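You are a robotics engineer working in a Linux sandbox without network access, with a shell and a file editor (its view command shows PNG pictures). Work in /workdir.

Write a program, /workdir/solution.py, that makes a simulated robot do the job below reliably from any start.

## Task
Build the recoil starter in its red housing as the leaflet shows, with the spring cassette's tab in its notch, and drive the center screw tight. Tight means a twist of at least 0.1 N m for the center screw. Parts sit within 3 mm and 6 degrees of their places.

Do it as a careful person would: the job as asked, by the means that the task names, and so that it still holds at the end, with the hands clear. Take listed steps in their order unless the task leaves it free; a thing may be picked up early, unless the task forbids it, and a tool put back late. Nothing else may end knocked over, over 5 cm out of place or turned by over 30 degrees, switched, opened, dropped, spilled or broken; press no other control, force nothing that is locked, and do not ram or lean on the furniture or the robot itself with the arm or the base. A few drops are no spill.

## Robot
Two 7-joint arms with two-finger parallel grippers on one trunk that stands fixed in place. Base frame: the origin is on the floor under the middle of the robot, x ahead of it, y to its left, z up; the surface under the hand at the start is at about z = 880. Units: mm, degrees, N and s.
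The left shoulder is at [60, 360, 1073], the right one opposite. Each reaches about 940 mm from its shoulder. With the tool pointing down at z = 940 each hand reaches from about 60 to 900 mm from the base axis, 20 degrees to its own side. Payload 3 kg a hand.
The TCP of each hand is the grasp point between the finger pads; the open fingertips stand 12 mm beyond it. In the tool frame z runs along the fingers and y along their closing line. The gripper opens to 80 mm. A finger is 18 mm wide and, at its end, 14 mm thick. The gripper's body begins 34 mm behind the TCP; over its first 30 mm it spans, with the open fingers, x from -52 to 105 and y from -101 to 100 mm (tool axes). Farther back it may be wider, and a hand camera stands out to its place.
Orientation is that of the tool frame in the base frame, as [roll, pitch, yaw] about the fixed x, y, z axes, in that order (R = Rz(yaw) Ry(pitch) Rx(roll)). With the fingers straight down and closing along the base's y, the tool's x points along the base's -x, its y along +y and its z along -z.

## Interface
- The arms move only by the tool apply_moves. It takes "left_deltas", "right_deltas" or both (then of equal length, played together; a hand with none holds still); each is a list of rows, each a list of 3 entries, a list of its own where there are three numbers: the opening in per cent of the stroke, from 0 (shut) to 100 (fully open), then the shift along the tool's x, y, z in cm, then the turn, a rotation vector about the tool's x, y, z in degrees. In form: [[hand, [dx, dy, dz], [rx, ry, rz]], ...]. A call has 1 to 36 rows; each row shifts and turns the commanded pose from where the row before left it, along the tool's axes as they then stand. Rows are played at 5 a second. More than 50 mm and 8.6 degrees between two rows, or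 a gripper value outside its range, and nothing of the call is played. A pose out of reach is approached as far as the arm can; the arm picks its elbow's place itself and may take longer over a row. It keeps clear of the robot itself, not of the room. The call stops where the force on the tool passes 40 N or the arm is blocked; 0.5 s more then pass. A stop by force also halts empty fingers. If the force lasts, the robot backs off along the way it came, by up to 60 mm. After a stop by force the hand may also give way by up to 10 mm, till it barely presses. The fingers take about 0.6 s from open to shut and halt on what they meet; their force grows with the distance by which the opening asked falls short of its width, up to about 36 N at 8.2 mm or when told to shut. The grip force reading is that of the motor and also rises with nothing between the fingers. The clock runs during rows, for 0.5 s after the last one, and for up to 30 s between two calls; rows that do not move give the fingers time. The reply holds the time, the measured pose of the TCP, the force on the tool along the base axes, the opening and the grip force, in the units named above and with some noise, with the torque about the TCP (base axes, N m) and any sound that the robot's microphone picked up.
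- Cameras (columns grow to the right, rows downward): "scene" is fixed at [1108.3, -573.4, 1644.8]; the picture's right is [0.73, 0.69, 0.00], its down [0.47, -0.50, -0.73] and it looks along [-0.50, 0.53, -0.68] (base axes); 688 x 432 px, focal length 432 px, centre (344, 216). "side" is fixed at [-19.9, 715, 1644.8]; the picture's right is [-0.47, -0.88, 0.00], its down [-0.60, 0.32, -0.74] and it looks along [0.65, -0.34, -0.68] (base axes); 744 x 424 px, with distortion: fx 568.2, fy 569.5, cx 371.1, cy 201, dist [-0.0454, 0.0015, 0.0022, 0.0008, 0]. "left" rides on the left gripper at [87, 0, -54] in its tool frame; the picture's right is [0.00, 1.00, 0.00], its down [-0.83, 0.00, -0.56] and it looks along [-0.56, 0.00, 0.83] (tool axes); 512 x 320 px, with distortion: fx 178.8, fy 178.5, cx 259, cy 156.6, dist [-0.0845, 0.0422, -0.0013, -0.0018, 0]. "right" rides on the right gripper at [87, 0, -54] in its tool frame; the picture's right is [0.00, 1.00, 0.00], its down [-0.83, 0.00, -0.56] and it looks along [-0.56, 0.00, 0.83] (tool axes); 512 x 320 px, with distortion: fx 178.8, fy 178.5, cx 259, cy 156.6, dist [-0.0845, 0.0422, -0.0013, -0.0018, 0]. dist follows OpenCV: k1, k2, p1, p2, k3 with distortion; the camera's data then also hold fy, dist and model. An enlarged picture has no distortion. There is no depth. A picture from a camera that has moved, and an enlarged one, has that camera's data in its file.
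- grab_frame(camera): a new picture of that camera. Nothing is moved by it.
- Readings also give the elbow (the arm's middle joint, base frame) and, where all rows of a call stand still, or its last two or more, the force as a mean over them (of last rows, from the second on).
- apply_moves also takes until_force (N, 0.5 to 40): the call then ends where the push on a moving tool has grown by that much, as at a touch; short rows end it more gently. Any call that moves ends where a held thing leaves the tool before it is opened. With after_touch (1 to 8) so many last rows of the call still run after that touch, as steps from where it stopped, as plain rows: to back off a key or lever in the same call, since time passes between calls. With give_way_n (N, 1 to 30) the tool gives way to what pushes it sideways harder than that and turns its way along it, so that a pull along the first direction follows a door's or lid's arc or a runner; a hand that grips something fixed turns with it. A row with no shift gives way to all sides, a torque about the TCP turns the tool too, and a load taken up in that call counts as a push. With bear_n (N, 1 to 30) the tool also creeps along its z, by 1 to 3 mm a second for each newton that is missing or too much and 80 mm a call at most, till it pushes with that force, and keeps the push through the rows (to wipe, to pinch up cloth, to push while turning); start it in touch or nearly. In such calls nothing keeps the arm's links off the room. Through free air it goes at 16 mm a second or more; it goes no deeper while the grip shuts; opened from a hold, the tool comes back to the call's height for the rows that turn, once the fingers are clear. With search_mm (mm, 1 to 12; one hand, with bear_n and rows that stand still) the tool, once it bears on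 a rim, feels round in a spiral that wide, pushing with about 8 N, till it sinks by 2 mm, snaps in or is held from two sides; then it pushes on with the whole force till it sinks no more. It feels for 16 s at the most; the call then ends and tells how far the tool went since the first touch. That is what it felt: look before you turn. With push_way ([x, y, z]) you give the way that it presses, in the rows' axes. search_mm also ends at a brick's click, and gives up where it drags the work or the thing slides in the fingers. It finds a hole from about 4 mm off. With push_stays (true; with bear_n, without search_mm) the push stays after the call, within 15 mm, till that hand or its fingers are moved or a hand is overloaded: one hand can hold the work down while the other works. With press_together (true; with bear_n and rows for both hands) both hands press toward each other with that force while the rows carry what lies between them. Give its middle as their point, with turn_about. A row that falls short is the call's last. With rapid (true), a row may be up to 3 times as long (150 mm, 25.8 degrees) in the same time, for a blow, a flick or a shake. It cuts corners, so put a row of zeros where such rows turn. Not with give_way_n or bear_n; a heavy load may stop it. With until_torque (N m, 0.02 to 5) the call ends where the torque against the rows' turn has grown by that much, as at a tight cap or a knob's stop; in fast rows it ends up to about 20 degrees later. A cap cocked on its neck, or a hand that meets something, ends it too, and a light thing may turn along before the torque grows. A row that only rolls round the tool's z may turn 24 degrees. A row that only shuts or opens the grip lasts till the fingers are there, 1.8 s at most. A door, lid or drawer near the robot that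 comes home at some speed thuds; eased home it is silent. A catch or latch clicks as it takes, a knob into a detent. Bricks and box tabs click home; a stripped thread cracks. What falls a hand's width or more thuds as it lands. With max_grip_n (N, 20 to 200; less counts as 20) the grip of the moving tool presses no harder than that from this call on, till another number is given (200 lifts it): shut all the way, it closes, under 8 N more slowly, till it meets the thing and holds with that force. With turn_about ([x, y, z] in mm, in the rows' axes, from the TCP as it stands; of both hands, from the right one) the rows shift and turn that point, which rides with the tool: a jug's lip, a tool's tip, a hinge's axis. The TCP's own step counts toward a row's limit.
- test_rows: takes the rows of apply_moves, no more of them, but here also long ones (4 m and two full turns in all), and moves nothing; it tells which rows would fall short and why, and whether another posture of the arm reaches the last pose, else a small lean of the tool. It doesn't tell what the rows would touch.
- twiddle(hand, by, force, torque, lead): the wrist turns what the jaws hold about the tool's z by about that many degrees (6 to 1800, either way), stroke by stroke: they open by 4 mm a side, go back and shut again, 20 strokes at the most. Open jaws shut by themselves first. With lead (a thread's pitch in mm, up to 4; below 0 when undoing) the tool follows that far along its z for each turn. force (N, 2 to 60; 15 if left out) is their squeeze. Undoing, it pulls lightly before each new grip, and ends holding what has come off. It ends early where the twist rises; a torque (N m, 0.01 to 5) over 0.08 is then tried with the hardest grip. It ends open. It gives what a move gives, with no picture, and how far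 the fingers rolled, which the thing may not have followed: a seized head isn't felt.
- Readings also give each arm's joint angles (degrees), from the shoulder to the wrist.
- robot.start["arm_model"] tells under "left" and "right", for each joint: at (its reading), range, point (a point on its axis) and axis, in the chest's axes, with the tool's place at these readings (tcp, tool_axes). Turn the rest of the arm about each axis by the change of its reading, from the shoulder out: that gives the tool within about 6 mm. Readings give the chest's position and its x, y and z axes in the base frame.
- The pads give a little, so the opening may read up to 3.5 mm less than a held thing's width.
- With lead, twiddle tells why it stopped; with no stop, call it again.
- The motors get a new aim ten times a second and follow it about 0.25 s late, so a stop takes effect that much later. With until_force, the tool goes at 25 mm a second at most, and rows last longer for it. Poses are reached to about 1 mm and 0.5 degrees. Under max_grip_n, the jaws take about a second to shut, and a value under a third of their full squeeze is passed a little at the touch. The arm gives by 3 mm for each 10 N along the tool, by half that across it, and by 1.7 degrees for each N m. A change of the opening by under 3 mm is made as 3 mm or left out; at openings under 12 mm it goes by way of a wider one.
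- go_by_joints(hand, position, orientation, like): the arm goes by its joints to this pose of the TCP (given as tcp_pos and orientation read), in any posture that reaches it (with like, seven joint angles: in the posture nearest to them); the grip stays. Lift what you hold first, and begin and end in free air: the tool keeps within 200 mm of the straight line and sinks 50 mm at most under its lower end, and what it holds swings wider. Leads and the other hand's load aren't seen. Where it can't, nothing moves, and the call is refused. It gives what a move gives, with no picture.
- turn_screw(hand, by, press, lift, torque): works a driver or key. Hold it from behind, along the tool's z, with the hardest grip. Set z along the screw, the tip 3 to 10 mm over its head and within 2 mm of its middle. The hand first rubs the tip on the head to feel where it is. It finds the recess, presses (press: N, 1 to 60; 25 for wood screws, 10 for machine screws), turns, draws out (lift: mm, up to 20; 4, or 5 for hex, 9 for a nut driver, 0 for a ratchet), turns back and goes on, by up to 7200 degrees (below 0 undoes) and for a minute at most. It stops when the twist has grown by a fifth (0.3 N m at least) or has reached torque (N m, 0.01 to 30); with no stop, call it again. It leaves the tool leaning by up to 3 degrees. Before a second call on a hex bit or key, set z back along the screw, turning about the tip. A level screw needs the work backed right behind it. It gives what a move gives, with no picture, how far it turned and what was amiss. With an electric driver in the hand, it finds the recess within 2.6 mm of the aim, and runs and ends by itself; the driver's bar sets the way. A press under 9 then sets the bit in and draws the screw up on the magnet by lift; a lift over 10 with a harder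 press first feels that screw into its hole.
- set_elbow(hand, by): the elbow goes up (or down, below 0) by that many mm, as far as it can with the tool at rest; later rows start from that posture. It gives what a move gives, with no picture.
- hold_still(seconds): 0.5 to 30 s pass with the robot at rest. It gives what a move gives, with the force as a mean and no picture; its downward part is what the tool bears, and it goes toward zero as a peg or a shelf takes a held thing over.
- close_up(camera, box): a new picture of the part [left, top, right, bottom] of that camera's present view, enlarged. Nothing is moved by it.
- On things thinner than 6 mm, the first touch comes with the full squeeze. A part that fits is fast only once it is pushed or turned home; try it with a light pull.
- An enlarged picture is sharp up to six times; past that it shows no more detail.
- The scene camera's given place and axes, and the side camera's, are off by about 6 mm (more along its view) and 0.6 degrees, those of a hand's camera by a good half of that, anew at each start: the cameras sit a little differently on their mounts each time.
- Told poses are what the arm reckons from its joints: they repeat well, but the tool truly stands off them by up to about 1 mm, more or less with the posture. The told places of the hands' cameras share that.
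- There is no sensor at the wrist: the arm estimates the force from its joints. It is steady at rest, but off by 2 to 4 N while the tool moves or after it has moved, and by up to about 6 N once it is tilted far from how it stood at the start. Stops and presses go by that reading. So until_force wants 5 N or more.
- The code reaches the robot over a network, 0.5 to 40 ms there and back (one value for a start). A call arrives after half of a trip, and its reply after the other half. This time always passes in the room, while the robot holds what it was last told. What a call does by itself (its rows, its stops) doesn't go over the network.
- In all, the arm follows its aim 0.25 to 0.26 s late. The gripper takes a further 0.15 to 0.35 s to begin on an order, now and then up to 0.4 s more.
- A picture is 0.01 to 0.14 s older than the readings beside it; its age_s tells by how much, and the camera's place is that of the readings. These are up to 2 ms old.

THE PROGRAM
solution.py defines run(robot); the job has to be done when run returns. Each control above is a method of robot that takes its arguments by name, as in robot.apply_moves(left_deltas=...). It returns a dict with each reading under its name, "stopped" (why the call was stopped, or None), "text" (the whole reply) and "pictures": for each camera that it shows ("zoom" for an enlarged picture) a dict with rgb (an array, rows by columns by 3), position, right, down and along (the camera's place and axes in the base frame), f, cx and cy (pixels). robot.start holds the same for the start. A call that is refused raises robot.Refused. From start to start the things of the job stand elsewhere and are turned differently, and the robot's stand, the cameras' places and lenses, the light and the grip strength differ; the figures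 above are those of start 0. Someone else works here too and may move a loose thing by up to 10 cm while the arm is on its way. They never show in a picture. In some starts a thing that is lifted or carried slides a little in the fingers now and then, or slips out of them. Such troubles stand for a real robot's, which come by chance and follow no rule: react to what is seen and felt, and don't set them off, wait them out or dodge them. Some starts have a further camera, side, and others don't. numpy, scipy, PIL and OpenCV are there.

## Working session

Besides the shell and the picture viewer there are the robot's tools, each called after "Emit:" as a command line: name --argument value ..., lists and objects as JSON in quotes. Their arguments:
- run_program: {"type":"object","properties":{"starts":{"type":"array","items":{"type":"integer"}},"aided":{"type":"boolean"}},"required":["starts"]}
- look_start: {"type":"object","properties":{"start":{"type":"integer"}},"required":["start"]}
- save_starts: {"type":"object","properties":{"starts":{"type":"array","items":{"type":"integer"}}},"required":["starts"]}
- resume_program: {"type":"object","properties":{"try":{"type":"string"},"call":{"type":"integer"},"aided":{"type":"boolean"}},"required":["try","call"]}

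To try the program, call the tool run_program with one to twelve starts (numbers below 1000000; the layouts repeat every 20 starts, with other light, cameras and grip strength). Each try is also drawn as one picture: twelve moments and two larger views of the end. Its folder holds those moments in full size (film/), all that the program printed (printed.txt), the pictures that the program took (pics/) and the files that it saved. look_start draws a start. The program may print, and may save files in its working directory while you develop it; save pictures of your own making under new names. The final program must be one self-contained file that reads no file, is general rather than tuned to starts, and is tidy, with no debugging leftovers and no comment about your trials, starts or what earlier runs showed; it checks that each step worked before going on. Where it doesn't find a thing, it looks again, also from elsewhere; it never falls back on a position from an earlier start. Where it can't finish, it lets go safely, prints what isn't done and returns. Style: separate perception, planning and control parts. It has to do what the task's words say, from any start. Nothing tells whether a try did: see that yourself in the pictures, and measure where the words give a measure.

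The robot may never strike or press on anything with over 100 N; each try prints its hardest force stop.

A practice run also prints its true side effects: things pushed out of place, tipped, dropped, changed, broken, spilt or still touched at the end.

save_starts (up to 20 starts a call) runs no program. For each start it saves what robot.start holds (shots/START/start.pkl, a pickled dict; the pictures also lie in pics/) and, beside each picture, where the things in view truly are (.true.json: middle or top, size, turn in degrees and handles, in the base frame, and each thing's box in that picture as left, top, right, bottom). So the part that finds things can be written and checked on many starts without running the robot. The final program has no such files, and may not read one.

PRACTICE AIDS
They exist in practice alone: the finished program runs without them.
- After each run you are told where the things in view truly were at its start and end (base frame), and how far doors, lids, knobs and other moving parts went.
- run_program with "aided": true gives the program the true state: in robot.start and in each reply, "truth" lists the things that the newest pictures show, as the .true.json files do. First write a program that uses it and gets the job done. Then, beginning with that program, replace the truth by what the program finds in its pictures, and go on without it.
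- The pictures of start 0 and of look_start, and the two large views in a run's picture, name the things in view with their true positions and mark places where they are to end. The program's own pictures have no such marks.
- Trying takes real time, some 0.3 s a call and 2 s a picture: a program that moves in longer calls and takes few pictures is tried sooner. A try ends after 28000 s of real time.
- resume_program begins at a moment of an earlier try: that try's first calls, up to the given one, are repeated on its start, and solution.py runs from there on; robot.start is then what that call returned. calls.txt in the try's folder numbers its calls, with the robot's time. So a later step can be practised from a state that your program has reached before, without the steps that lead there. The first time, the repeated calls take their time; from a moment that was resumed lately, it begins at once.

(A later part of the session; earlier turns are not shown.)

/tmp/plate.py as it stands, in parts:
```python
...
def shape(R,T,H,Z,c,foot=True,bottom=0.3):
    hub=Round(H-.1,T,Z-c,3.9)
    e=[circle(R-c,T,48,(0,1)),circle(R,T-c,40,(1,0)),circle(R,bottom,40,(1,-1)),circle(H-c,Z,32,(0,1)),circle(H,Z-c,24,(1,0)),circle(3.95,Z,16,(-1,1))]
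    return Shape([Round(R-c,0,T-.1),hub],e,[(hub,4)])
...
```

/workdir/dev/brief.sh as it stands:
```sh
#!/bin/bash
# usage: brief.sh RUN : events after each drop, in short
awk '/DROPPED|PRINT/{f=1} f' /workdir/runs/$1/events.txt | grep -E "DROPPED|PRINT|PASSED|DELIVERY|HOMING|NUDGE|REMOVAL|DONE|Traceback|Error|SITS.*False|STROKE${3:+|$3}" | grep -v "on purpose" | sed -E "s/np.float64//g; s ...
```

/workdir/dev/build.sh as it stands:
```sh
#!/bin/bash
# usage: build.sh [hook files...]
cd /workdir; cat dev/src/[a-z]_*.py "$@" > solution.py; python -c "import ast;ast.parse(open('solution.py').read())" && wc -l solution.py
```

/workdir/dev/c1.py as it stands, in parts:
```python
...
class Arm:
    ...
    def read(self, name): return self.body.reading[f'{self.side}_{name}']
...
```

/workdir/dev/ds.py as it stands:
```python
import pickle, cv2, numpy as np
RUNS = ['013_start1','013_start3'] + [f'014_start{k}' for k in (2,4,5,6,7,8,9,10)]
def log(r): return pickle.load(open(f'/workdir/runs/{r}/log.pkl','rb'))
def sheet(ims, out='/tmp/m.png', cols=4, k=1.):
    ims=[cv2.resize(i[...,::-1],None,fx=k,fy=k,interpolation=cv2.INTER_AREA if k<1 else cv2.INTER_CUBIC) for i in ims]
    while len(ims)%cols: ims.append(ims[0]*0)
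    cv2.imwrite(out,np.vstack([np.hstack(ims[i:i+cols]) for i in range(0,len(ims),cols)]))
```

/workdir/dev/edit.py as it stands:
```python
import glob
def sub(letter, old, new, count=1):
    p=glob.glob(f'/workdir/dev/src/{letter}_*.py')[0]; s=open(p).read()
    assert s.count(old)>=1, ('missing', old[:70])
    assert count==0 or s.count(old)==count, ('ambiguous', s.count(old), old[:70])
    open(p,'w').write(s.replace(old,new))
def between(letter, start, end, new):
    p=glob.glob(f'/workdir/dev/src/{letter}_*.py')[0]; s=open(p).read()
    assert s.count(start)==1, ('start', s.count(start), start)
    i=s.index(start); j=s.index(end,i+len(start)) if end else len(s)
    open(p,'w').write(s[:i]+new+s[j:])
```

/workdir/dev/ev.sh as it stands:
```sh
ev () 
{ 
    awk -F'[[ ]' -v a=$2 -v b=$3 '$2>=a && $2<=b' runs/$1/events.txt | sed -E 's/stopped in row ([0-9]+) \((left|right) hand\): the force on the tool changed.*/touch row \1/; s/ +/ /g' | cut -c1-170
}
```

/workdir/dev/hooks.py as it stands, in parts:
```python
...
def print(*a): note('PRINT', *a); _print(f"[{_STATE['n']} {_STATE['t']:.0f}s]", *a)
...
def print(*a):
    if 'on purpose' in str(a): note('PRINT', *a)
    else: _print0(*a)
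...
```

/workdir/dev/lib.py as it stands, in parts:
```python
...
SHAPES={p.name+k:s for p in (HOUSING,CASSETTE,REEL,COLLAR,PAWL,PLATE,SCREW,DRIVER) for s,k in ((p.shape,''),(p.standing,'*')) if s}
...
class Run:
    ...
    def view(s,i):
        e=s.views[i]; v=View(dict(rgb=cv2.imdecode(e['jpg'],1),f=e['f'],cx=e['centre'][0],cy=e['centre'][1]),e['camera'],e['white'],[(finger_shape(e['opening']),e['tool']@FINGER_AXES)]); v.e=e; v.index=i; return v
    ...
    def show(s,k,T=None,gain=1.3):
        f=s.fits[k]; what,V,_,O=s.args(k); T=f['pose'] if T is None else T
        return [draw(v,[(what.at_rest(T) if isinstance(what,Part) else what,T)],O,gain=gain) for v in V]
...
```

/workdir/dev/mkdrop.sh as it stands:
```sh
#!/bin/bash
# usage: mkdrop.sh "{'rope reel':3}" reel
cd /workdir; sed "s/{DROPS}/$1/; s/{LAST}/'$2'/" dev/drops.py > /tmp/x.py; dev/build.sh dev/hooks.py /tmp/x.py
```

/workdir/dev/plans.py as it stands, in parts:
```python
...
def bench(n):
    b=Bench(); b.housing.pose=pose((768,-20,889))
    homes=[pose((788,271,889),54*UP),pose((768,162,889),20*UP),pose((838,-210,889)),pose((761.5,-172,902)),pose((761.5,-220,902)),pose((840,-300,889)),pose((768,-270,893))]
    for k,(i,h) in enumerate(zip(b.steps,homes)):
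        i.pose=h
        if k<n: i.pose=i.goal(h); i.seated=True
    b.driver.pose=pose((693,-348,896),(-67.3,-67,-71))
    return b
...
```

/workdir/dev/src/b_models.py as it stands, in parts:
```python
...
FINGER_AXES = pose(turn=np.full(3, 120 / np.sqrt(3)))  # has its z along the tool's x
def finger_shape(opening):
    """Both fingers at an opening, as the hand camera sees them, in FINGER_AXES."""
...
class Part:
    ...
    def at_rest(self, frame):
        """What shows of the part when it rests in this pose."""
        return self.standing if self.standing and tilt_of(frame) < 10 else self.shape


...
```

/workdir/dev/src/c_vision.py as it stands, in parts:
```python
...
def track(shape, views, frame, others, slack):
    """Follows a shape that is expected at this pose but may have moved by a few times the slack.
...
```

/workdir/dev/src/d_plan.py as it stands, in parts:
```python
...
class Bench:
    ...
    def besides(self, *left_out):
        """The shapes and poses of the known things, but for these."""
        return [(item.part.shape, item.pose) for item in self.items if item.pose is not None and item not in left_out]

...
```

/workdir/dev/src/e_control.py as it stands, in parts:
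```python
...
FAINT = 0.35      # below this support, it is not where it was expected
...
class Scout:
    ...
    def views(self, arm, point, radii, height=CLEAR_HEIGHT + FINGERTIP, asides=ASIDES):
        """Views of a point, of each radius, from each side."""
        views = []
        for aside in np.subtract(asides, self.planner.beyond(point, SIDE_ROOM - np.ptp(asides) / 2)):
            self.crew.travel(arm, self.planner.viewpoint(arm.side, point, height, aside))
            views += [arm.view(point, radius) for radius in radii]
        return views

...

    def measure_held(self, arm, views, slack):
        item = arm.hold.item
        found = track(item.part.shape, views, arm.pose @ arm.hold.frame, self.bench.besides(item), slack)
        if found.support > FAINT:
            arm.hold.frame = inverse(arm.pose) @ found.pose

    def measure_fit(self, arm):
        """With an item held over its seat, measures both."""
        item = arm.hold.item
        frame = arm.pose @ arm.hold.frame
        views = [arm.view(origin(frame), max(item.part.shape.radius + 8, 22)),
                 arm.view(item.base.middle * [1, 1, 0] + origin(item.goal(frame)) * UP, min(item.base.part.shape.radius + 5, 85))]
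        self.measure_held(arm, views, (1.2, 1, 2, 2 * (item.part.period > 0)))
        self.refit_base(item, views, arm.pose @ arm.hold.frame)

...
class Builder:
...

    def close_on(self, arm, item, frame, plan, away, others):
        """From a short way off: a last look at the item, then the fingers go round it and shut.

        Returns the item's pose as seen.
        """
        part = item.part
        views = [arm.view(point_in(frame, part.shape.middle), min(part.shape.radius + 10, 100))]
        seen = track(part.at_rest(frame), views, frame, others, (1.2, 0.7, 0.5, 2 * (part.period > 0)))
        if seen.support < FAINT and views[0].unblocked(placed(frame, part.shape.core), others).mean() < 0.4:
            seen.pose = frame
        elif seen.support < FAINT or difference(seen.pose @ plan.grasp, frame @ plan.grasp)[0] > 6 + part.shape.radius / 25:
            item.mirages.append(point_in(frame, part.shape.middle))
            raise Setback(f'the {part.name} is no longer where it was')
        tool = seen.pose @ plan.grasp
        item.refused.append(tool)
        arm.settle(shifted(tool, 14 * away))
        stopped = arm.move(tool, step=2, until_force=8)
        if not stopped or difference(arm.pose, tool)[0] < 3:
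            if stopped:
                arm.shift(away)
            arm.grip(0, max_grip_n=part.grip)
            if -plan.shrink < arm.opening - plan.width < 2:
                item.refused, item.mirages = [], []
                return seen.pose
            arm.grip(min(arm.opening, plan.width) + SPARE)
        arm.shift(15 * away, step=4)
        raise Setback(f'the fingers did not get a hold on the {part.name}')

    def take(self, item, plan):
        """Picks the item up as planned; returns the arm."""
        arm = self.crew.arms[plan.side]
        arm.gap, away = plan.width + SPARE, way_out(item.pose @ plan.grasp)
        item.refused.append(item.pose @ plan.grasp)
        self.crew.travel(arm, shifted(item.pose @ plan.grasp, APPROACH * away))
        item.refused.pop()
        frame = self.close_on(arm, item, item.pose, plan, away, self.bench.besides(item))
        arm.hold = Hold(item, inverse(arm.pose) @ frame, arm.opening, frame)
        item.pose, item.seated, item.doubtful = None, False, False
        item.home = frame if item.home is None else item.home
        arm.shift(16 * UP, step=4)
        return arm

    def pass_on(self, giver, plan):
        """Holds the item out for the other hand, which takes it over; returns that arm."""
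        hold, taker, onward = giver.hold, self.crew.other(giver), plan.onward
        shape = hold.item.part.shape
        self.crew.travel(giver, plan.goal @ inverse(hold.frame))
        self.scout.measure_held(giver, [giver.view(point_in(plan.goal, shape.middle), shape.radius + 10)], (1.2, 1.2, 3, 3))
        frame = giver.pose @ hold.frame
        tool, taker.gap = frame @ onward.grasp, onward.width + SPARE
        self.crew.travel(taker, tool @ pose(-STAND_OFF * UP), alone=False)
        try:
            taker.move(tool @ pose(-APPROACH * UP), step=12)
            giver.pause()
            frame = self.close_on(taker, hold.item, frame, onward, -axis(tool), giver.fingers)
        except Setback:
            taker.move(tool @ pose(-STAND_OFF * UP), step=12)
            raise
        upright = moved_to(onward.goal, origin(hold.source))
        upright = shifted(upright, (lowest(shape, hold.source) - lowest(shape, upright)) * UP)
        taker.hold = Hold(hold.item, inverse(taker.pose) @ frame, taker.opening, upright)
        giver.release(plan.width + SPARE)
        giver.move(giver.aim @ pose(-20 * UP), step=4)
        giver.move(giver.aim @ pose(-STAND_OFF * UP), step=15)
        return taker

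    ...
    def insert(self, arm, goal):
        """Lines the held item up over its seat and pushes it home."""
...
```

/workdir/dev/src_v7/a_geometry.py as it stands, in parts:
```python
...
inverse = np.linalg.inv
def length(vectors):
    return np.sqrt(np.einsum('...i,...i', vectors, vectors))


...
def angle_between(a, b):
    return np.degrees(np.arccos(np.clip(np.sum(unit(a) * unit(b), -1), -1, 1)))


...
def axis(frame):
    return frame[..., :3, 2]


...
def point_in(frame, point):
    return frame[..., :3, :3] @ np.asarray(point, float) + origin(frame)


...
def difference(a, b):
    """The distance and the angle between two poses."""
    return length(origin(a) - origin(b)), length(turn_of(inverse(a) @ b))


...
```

```bash
cd /workdir; . dev/ev.sh; grep -h "track rim" runs/050_*/events.txt | sed -E 's/ +/ /g' | cut -c1-110 | awk '{print $1,$8,$9,$10,$11,$12,$13,$14}' | tr '\n' ';' | cut -c1-1500; echo; ev 050_start45 535 556 | cut -c1-160; echo; ev 050_start52 912 928 | cut -c1-160; echo; ev 050_start52 84 108 | cut -c1-150; echo;  ev 050_start52 590 606 | cut -c1-150; ev 050_start52 655 668 | cut -c1-150
```

```text
[120 0.94 [768.1, -19.3, 889.7, 0.0, 0.1, 0.0];[213 0.83 [767.5, -21.2, 888.3, -0.1, 0.0, -0.4];[417 0.94 [768.0, -20.4, 888.8, 0.0, 0.1, 0.0];[487 0.92 [768.1, -19.7, 889.1, -0.1, 0.1, -0.2];[561 0.94 [767.4, -19.4, 889.7, -0.1, 0.1, -0.1];[664 0.96 [767.2, -18.6, 889.1, -0.1, 0.0, -0.5];[706 0.92 [767.4, -18.3, 889.9, -0.1, 0.1, -0.5];[113 0.88 [767.9, -20.0, 887.9, -0.0, 0.0, -0.0];[187 0.89 [768.0, -20.5, 887.6, -0.1, 0.1, -0.1];[287 0.88 [768.2, -20.2, 888.4, -0.0, -0.0, 0.0];[332 0.90 [768.3, -20.5, 887.9, -0.1, -0.0, -0.1];[526 0.94 [768.3, -19.9, 888.0, -0.1, 0.1, 0.0];[625 0.90 [768.3, -20.6, 887.8, -0.2, 0.0, -0.1];[688 0.90 [768.4, -20.5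, 887.7, -0.2, 0.1, -0.1];[730 0.88 [768.4, -20.5, 888.1, -0.1, 0.1, -0.1];[797 0.92 [768.5, -20.5, 887.9, -0.1, 0.1, -0.1];[861 0.90 [767.8, -20.9, 887.8, -0.1, 0.1, -0.1];[933 0.89 [769.2, -21.2, 887.6, -0.2, 0.0, -0.1];[1014 0.92 [768.8, -21.1, 888.0, -0.2, 0.0, -0.4];[1054 0.88 [768.7, -21.0, 887.3, -0.3, 0.0, -0.5];

[538 870s] #117 identify screwdriver examine sup 0.74 [692.1, -348.2, 897.8, -67.4, -67.0, -70.9] d [ 5. -0.3 -0.6 0.1 -0. 0.9] 0.5s
[541 876s] #118 track screwdriver close_on sup 0.95 [692.0, -346.7, 896.1, -67.3, -66.9, -71.0] d [-0.1 1.5 -1.7 0.2 -0. 0. ] 0.1s
[547 882s] settled [0.3 0.3 0.3] [ 0. -0.2 0.1]
[550 887s] grip 32.9 37.7
[551 888s] TAKEN screwdriver right [ 21. 38. 5. 86. -37. 77. -49.] tilt 87.0
[551 888s] FETCHED ('right', 32.5, [5.0, -0.0, 168.3, -163.1, 0.0, 76.1], 'cost', 13.5, 'goal', [767.8, -19.2, 952.7, -0.0, -0.0, -91.3], 'twist', np.float64(-6
[551 888s] DROPPED slide stand
[552 889s] ! apply_moves ['stopped in row 4 (right hand): the held thing left the tool; the commanded pose is now the measured one']
[553 891s] PRINT Trying again: the screwdriver slipped out of the fingers.

[912 1432s] #187 identify screwdriver examine sup 0.67 [692.0, -348.6, 894.7, -67.6, -66.6, -71.3] d [-2.9 0.7 1.5 0.1 0.1 -0.4] 0.4s
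[915 1438s] #188 track screwdriver close_on sup 0.78 [692.6, -349.0, 895.0, -67.8, -66.6, -71.4] d [ 0.6 -0.4 0.3 -0.1 0. -0.1] 0.1s
[921 1444s] settled [-0.1 0. -0.2] [ 0.2 -0.1 -0.1]
[924 1448s] grip 32.5 40.8
[925 1450s] TAKEN screwdriver right [ 21. 38. 4. 86. -36. 78. -49.] tilt 87.0
[925 1450s] FETCHED ('right', 32.5, [6.9, -0.0, 166.0, -163.1, 0.0, 76.1], 'cost', 15.1, 'goal', [767.9, -21.5, 951.4, -0.0, -0.0, -91.5], 'twist', np.float64(-
[925 1450s] DROPPED slide stand
[926 1451s] ! apply_moves ['stopped in row 4 (right hand): the held thing left the tool; the commanded pose is now the measured one']
[927 1452s] PRINT Trying again: the screwdriver slipped out of the fingers.

[84 114s] grip 55.1 41.4
[85 116s] TAKEN spring cassette left [10. 41. -2. 81. -2. 56. 64.] tilt 1.0
[89 121s] #12 track spring cassette measure_held sup 0.83 [767.6, -20.0, 947.5, -0.8, 1.3, -0.1] d [-1.1 -0.2 0.7 -0.4 1.2 -0.1] 0.3s
[89 121s] #13 track housing refit_base sup 0.94 [768.2, -20.0, 888.5, -0.0, 0.1, -0.1] d [-0.1 0.2 0.1 -0. 0.1 0. ] 0.4s
[95 127s] settled [0. 0.2 0.4] [ 0.1 -0.1 0. ]
[96 135s] ! apply_moves ["touch row 36
[97 136s] INSERTED spring cassette [-0.2 0.2 1.9] [1.6, 0.9, 0.3]
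[104 147s] #14 track housing align sup 0.91 [768.3, -20.8, 888.3, -0.3, 0.1, -0.2] d [ 0.1 -0.8 -0.2 -0.2 0.1 -0.1] 0.5s
[107 149s] #15 track housing align sup 0.91 [767.7, -20.2, 888.4, -0.0, 0.2, -0.1] d [-0.5 -0.2 -0.1 0. 0.2 -0. ] 0.5s
[107 149s] #16 track spring cassette inspect sup 0.84 [767.2, -20.1, 895.9, -1.0, 3.5, 7.1] d [-0.7 -0.3 0.4 -1.1 3.5 7.1] 0.5s
[107 149s] SITS spring cassette False [-0.9, -0.1, 2.3, -1.0, 3.5, 7.2]
[107 149s] PRINT Trying again: the spring cassette does not sit in its place.

[590 817s] #117 track center screw close_on sup 0.76 [550.6, 4.7, 881.4, 21.2, -78.4, 25.1] d [ 0.1 0.2 -0.6 0. -0.1 -0.3] 0.1s
[592 819s] settled [ 0.2 -0.1 0.5] [ 0.2 0. -0.2]
[595 824s] grip 3.6 21.9
[596 826s] TAKEN center screw left [ 2. 26. 36. 114. -22. 46. -99.] tilt 80.0
[600 833s] #118 track center screw measure_held sup 0.49 [537.8, -0.8, 970.8, 34.9, -14.5, 77.5] d [-4.7 -1.1 -2.4 4.8 7.9 -6.2] 0.1s
[604 841s] #119 track center screw close_on sup 0.30 [537.9, -0.9, 970.4, 35.0, -14.4, 77.5] d [ 0.1 -0. -0.3 -0. 0.1 0. ] 0.1s
[605 843s] PRINT Trying again: the center screw is no longer where it was.
[657 929s] grip 3.6 21.2
[658 930s] TAKEN center screw left [ -5. 30. 43. 112. -21. 50. -105.] tilt 75.0
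[662 938s] #130 track center screw measure_held sup 0.52 [537.1, -0.1, 968.5, 26.3, -11.6, 87.0] d [-5.5 0.1 -5.7 -3. 2. 1.4] 0.1s
[666 944s] #131 track center screw close_on sup 0.20 [537.3, -0.2, 968.6, 26.3, -11.7, 87.0] d [ 0.2 -0.1 0.2 0. -0.1 -0. ] 0.1s
[667 946s] PRINT Trying again: the center screw is no longer where it was.
```

```bash
cd /workdir; cat > /tmp/a.py <<'E'
exec(open('/workdir/dev/lib.py').read())
R=Run('050_start52'); ims=[]
for k in (117,118,119,129,130,131): ims+=R.show(k,gain=1.1)
sheet(ims,cols=3)
E
python /tmp/a.py; dev/brief.sh 050_start52 210 | awk '$1>520 && $1<860'; . dev/ev.sh; ev 050_start52 527 596 | grep -v "settled\|guess" | cut -c1-140 | tail -12
```

```text
558 SITS screw False 
562 DELIVERY screw None 1.4s
562 REMOVAL screw (right, 10.8, cost, 6.7, (7.0)) 8.3s
587 DELIVERY screw (left, 6, cost, 19.5, (-69.0), ONWARD, (right, 10.8, cost, 0.0, (12.0))) 2.8s
605 PRINT the screw is no longer where it was.
641 SITS screw False 
645 DELIVERY screw (left, 6, cost, 20.4, (-69.0), ONWARD, (right, 10.8, cost, 0.0, (16.0))) 2.8s
667 PRINT the screw is no longer where it was.
704 SITS screw False 
708 DELIVERY screw (left, 6, cost, 20.4, (-69.0), ONWARD, (right, 10.8, cost, 0.0, (19.0))) 2.9s
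723 PRINT the screw slipped out of the fingers.
748 SITS screw False 
753 DELIVERY screw (left, 6, cost, 13.9, (-6.0), ONWARD, (right, 10.8, cost, 0.0, (25.0))) 3.8s
784 PASSED right 9.6
791 PRINT the screw slipped out of the fingers.
815 SITS screw False 
819 DELIVERY screw (right, 10.8, cost, 1.7, (26.0)) 1.1s
853 DROPPED slide run
855 PRINT the plate is no longer where it was.
[562 760s] #114 identify center screw examine sup 0.63 [771.2, -269.8, 901.4, 0.2, -70.9, 0.3] d [-0.4 0.3 0.6 -0. 0. 0.1] 1.6s
[562 760s] DELIVERY center screw None 1.4s
[562 760s] REMOVAL center screw ('right', 10.8, [8.9, -0.0, 19.2, -0.0, -110.0, -0.0], 'cost', 6.7, 'goal', [550.7, 4.4, 881.9, 21.2, -78.3,
[565 774s] #115 track center screw close_on sup 0.88 [771.5, -269.7, 901.5, 0.2, -71.0, 0.3] d [ 0.3 0.1 0.2 0. -0.1 0. ] 0.1s
[571 782s] grip 9.6 20.0
[572 783s] TAKEN center screw right [ 25. 37. -22. 89. 16. 56. -2.] tilt 71.0
[579 795s] ! apply_moves ["touch row 10
[587 808s] #116 identify center screw examine sup 0.54 [550.4, 4.5, 882.0, 21.4, -78.3, 25.3] d [-0.3 -0.4 0.2 -0. 0. 0.4] 1.7s
[587 808s] DELIVERY center screw ('left', 6, [9.9, -0.0, 2.7, -137.9, 0.0, 115.7], 'cost', 19.5, 'goal', [543.3, 0.1, 973.5, 27.2, -15.7, 86
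[590 817s] #117 track center screw close_on sup 0.76 [550.6, 4.7, 881.4, 21.2, -78.4, 25.1] d [ 0.1 0.2 -0.6 0. -0.1 -0.3] 0.1s
[595 824s] grip 3.6 21.9
[596 826s] TAKEN center screw left [ 2. 26. 36. 114. -22. 46. -99.] tilt 80.0
```

View /tmp/m.png

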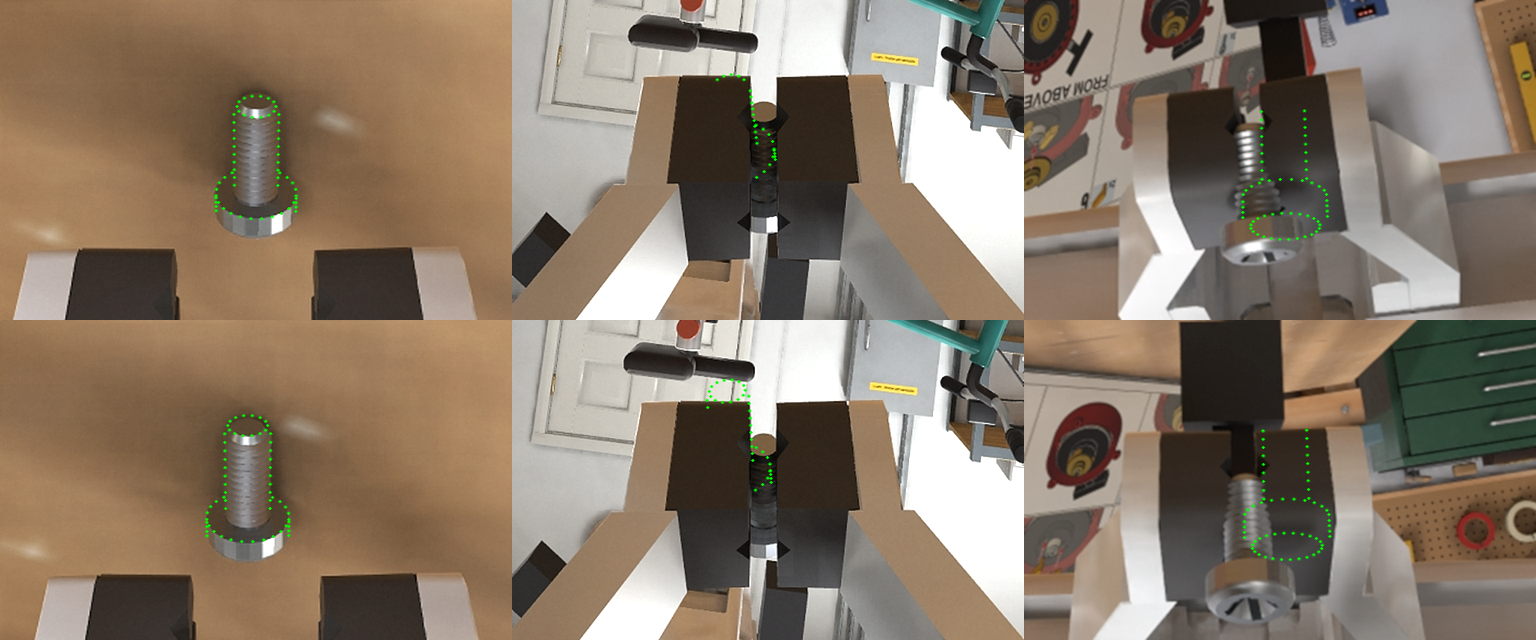

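```bash
cd /workdir; cat > /tmp/a.py <<'E'
exec(open('/workdir/dev/lib.py').read())
rows=[]
for d in sorted(glob.glob('runs/0[345]*/log.pkl')):
    name=d.split('/')[1]
    try: R=Run(name)
    except Exception: continue
    for k,f in enumerate(R.fits):
        if f['caller']=='measure_held' and f['kind']=='track':
            e=R.views[f['views'][0]]; T=inverse(e['tool']); s=SHAPES[f['name']]
            a,b=point_in(T@f['frame'],s.middle),point_in(T@f['pose'],s.middle)
            rows.append((abs(b[1]-a[1]),name,k,f['name'],round(f['support'],2),(b-a).round(1),round(difference(f['frame'],f['pose'])[1]),'pass_on' in e['tags'],e['opening']))
rows.sort(key=lambda r:-r[0]); print(len(rows), np.percentile([r[0] for r in rows],[50,90,97,99]))
for r in rows[:14]: print(*r[1:])
print('low support'); rows.sort(key=lambda r:r[4])
for r in rows[:16]: print(*r[1:])
E
OMP_NUM_THREADS=1 python /tmp/a.py
```

```text
412 [0.39 1.17 1.66 2.79]
050_start52 130 center screw 0.52 [ 5.2 -4.4  3.3] 4 True 3.6
050_start52 118 center screw 0.49 [ 1.6 -3.8  3.5] 11 True 3.6
044_start116 116 pawl 0.72 [ 0.  -3.7 -0.9] 5 False 27.6
031_start106 892 center screw 0.5 [-1.6  3.1  3.6] 12 True 3.4
041_start109 110 center screw 0.57 [-4.1 -2.8 -1.3] 12 True 3.5
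031_start106 844 center screw 0.57 [ 4.7  2.4 -1.4] 2 True 3.4
031_start106 858 center screw 0.48 [-2.3  2.4  2.6] 11 True 3.4
041_start109 117 center screw 0.68 [ 0.7  2.2 -1. ] 2 True 3.5
047_start44 105 pawl 0.92 [-0.8  1.9 -0.1] 2 False 29.0
041_start109 46 pawl 0.76 [-0.1  1.8 -1. ] 2 True 5.7
033_start32 33 pawl 0.97 [-1.8 -1.7  0.1] 1 False 28.8
041_start109 81 pawl 0.94 [ 0.8  1.7 -0.1] 1 False 29.1
046_start116 25 friction collar 0.86 [-0.8 -1.7 -0.5] 1 False 22.1
041_start111 125 center screw 0.44 [3.6 1.6 1. ] 4 True 3.6
low support
041_start111 125 center screw 0.44 [3.6 1.6 1. ] 4 True 3.6
031_start106 858 center screw 0.48 [-2.3  2.4  2.6] 11 True 3.4
050_start52 118 center screw 0.49 [ 1.6 -3.8  3.5] 11 True 3.6
031_start106 892 center screw 0.5 [-1.6  3.1  3.6] 12 True 3.4
050_start52 130 center screw 0.52 [ 5.2 -4.4  3.3] 4 True 3.6
047_start37 27 friction collar 0.55 [-0.   0.2 -0.1] 2 False 22.2
041_start109 110 center screw 0.57 [-4.1 -2.8 -1.3] 12 True 3.5
031_start106 844 center screw 0.57 [ 4.7  2.4 -1.4] 2 True 3.4
043_start114 45 friction collar 0.61 [0.8 0.7 0.2] 1 False 22.0
047_start44 25 friction collar 0.64 [-5.3  1.3  3. ] 4 False 22.1
044_start116 120 pawl 0.65 [-1.2 -0.6 -0.1] 11 False 29.3
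044_start117 70 pawl 0.66 [-1.5  1.2  3.6] 4 True 5.5
031_start106 297 friction collar 0.66 [0.2 0.4 0.1] 0 False 20.4
041_start109 117 center screw 0.68 [ 0.7  2.2 -1. ] 2 True 3.5
031_start106 394 pawl 0.68 [-0.7  1.6 -2.5] 13 True 5.6
031_start106 894 center screw 0.68 [ 0.9 -0.5  0.2] 13 False 9.2
```

```bash
cd /workdir; cat > /tmp/a.py <<'E'
exec(open('/workdir/dev/lib.py').read())
for d in sorted(glob.glob('runs/0[345]*/log.pkl')):
    name=d.split('/')[1]
    try: R=Run(name)
    except Exception: continue
    for k,f in enumerate(R.fits[:-1]):
        if f['caller']=='measure_held' and f['kind']=='track' and 'pass_on' in R.views[f['views'][0]]['tags'] and R.fits[k+1]['caller']=='close_on' and 'pass_on' in R.views[R.fits[k+1]['views'][0]]['tags']:
            g=R.fits[k+1]; e=R.views[f['views'][0]]; s=SHAPES[f['name']]; v=R.view(g['views'][0])
            O=[(finger_shape(e['opening']),e['tool']@FINGER_AXES)]
            r=track(s,[v],f['frame'],O,(1.5,1.5,3,3))
            dd=lambda A,B:(np.round(length(point_in(A,s.middle)-point_in(B,s.middle)),1),round(angle_between(axis(A),axis(B))))
            print(name[:3],name[9:],f['name'][-6:],'giver %.2f taker %.2f new %.2f'%(f['support'],g['support'],r.support),'prior-old %.1f/%d'%dd(f['frame'],g['pose']),'prior-new %.1f/%d'%dd(f['frame'],r.pose),'old-new %.1f/%d'%dd(g['pose'],r.pose))
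E
OMP_NUM_THREADS=1 python /tmp/a.py | sort -k3,3 -s
```

```text
031 106  screw giver 0.57 taker 0.59 new 0.79 prior-old 4.3/1 prior-new 1.4/3 old-new 4.7/4
031 106  screw giver 0.48 taker 0.29 new 0.88 prior-old 4.0/11 prior-new 1.8/2 old-new 4.7/11
031 106  screw giver 0.50 taker 0.38 new 0.81 prior-old 1.9/12 prior-new 1.6/1 old-new 2.9/12
041 109  screw giver 0.57 taker 0.40 new 0.64 prior-old 3.0/11 prior-new 1.5/7 old-new 2.8/19
041 109  screw giver 0.68 taker 0.86 new 0.80 prior-old 3.5/1 prior-new 1.7/2 old-new 2.1/1
041 111  screw giver 0.44 taker 0.44 new 0.71 prior-old 3.9/4 prior-new 0.5/1 old-new 4.2/4
050 52  screw giver 0.49 taker 0.30 new 0.54 prior-old 5.5/7 prior-new 3.8/15 old-new 5.3/20
050 52  screw giver 0.52 taker 0.20 new 0.57 prior-old 7.3/4 prior-new 2.4/3 old-new 9.5/7
050 52  screw giver 0.72 taker 0.61 new 0.78 prior-old 1.7/8 prior-new 2.5/2 old-new 2.1/7
041 109 collar giver 0.92 taker 0.68 new 0.75 prior-old 1.4/2 prior-new 1.8/2 old-new 0.5/1
031 106 pawl giver 0.88 taker 0.79 new 0.95 prior-old 2.9/1 prior-new 2.7/1 old-new 0.6/2
031 106 pawl giver 0.68 taker 0.72 new 0.91 prior-old 3.2/2 prior-new 1.8/1 old-new 1.4/3
031 106 pawl giver 0.82 taker 0.95 new 0.94 prior-old 1.6/0 prior-new 1.3/0 old-new 0.4/1
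033 30 pawl giver 0.91 taker 0.93 new 0.96 prior-old 0.8/2 prior-new 0.9/0 old-new 0.3/2
041 109 pawl giver 0.76 taker 0.97 new 0.96 prior-old 2.4/0 prior-new 2.0/0 old-new 0.4/1
041 109 pawl giver 0.77 taker 0.93 new 0.95 prior-old 1.4/1 prior-new 1.6/1 old-new 0.2/0
041 109 pawl giver 0.98 taker 0.92 new 0.93 prior-old 1.7/1 prior-new 1.8/0 old-new 0.1/1
041 109 pawl giver 0.92 taker 0.95 new 0.93 prior-old 2.8/1 prior-new 2.8/1 old-new 0.2/1
041 111 pawl giver 0.72 taker 0.97 new 0.96 prior-old 0.4/0 prior-new 0.4/0 old-new 0.0/0
041 111 pawl giver 0.71 taker 0.94 new 0.90 prior-old 2.6/1 prior-new 1.9/1 old-new 0.7/1
041 111 pawl giver 0.70 taker 0.79 new 0.99 prior-old 2.1/5 prior-new 2.1/2 old-new 0.2/3
041 111 pawl giver 0.89 taker 0.97 new 0.98 prior-old 0.5/1 prior-new 0.5/1 old-new 0.2/0
044 116 pawl giver 0.93 taker 0.95 new 0.95 prior-old 1.2/2 prior-new 1.1/2 old-new 0.1/1
044 117 pawl giver 0.66 taker 0.71 new 0.86 prior-old 3.7/2 prior-new 3.9/1 old-new 0.2/2
047 44 pawl giver 0.86 taker 0.86 new 0.90 prior-old 2.1/2 prior-new 2.1/1 old-new 0.2/1
048 56 pawl giver 0.96 taker 0.82 new 0.85 prior-old 2.8/1 prior-new 2.8/0 old-new 0.2/0
041 111 ssette giver 0.87 taker 0.46 new 0.63 prior-old 7.5/8 prior-new 4.7/5 old-new 9.0/12
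041 111 ssette giver 0.92 taker 0.76 new 0.79 prior-old 1.1/1 prior-new 0.9/0 old-new 0.5/1
```

```bash
cd /workdir; cat > /tmp/ed.py <<'E'
import sys; sys.path.insert(0,'/workdir/dev')
from edit import *
between('e', '    def measure_held(self', '    def measure_fit(self', '')
sub('e', '''        self.measure_held(arm, views, (1.2, 1, 2, 2 * (item.part.period > 0)))
''', '''        found = track(item.part.shape, views, frame, self.bench.besides(item), (1.2, 1, 2, 2 * (item.part.period > 0)))
        if found.support > FAINT:
            arm.hold.frame = inverse(arm.pose) @ found.pose
''')
sub('e', '''        self.scout.measure_held(giver, [giver.view(point_in(plan.goal, shape.middle), shape.radius + 10)], (1.2, 1.2, 3, 3))
''', '')
sub('e', "def close_on(self, arm, item, frame, plan, away, others):", "def close_on(self, arm, item, frame, plan, away, others, slack):")
sub('e', "seen = track(part.at_rest(frame), views, frame, others, (1.2, 0.7, 0.5, 2 * (part.period > 0)))", "seen = track(part.at_rest(frame), views, frame, others, slack)")
sub('e', "frame = self.close_on(arm, item, item.pose, plan, away, self.bench.besides(item))", "frame = self.close_on(arm, item, item.pose, plan, away, self.bench.besides(item), (1.2, 0.7, 0.5, 2 * (item.part.period > 0)))")
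sub('e', "frame = self.close_on(taker, hold.item, frame, onward, -axis(tool), giver.fingers)", "frame = self.close_on(taker, hold.item, frame, onward, -axis(tool), giver.fingers, (1.5, 1.5, 3, 3))")
E
python /tmp/ed.py; cat dev/drops.py | head -70; dev/build.sh
```

```text
DROP = {DROPS}
LAST = {LAST}
ATTEMPTS = 25
_HOME = {}
_RNG = []
def _drop(b, arm, goal):
    item, rng = arm.hold.item, _RNG[0]
    DROP[item.part.name] -= 1
    src = _HOME.setdefault(id(item), arm.hold.source)
    share = rng.uniform(0.2, 1.0)
    if item.part in (PAWL, SCREW) and 0.55 < share < 0.85: share -= 0.35
    shape = item.part.shape
    end = goal @ inverse(arm.hold.frame)
    route = b.crew.reach(arm).route(arm.aim, end, b.bench.top + 10, placed(arm.hold.frame, shape.hull))
    tool = route[int(share * (len(route) - 2))]
    want = point_in(src, shape.middle) * (1 - share) + point_in(goal, shape.middle) * share + rng.normal(size=3) * 6
    tool = shifted(tool, (want - point_in(tool @ arm.hold.frame, shape.middle)) * [1, 1, 0])
    tool = shifted(tool, (b.bench.top + 12 - lowest(shape, tool @ arm.hold.frame)) * UP)
    b.crew.travel(arm, b.crew.reach(arm).within(tool))
    arm.release(arm.opening + 6)
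    arm.shift(30 * UP)
    arm.gap = 0
    item.pose, item.whereabouts = None, origin(arm.pose)
    r = b.crew.body.call('close_up', camera='scene', box=[0, 0, 688, 432])
    note('DROPPED', item.part.name, [(t['centre'], t['yaw'], t['tilt']) for t in _STATE['truth'] if item.part.name.split()[-1] in t['name']])
    raise Setback('(dropped on purpose)')
def _patch(name):
    old = getattr(Builder, name)
    def new(b, arm, goal):
        if DROP.get(arm.hold.item.part.name): _drop(b, arm, goal)
        return old(b, arm, goal)
    setattr(Builder, name, new)
_patch('insert'); _patch('stand_on_screw')
def _run(robot):
    b = Builder(robot)
    _RNG.append(np.random.default_rng(int(robot.start['pictures']['scene']['rgb'].sum()) % 100000))
    try:
        for name, step in b.steps():
            b.persist(step)
            note('DONE', name)
            if LAST in name: break
        print('built')
    except Unfinished as e:
        print('STOPPED', e)
    finally:
        b.withdraw()
2355 solution.py
```

```bash
cd /workdir; sed -i '/^ATTEMPTS/d' dev/drops.py; dev/mkdrop.sh "{'spring cassette':1,'rope reel':1,'friction collar':1,'pawl':2,'friction plate':1,'center screw':2,'screwdriver':1}" back
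```

```text
2475 solution.py
```

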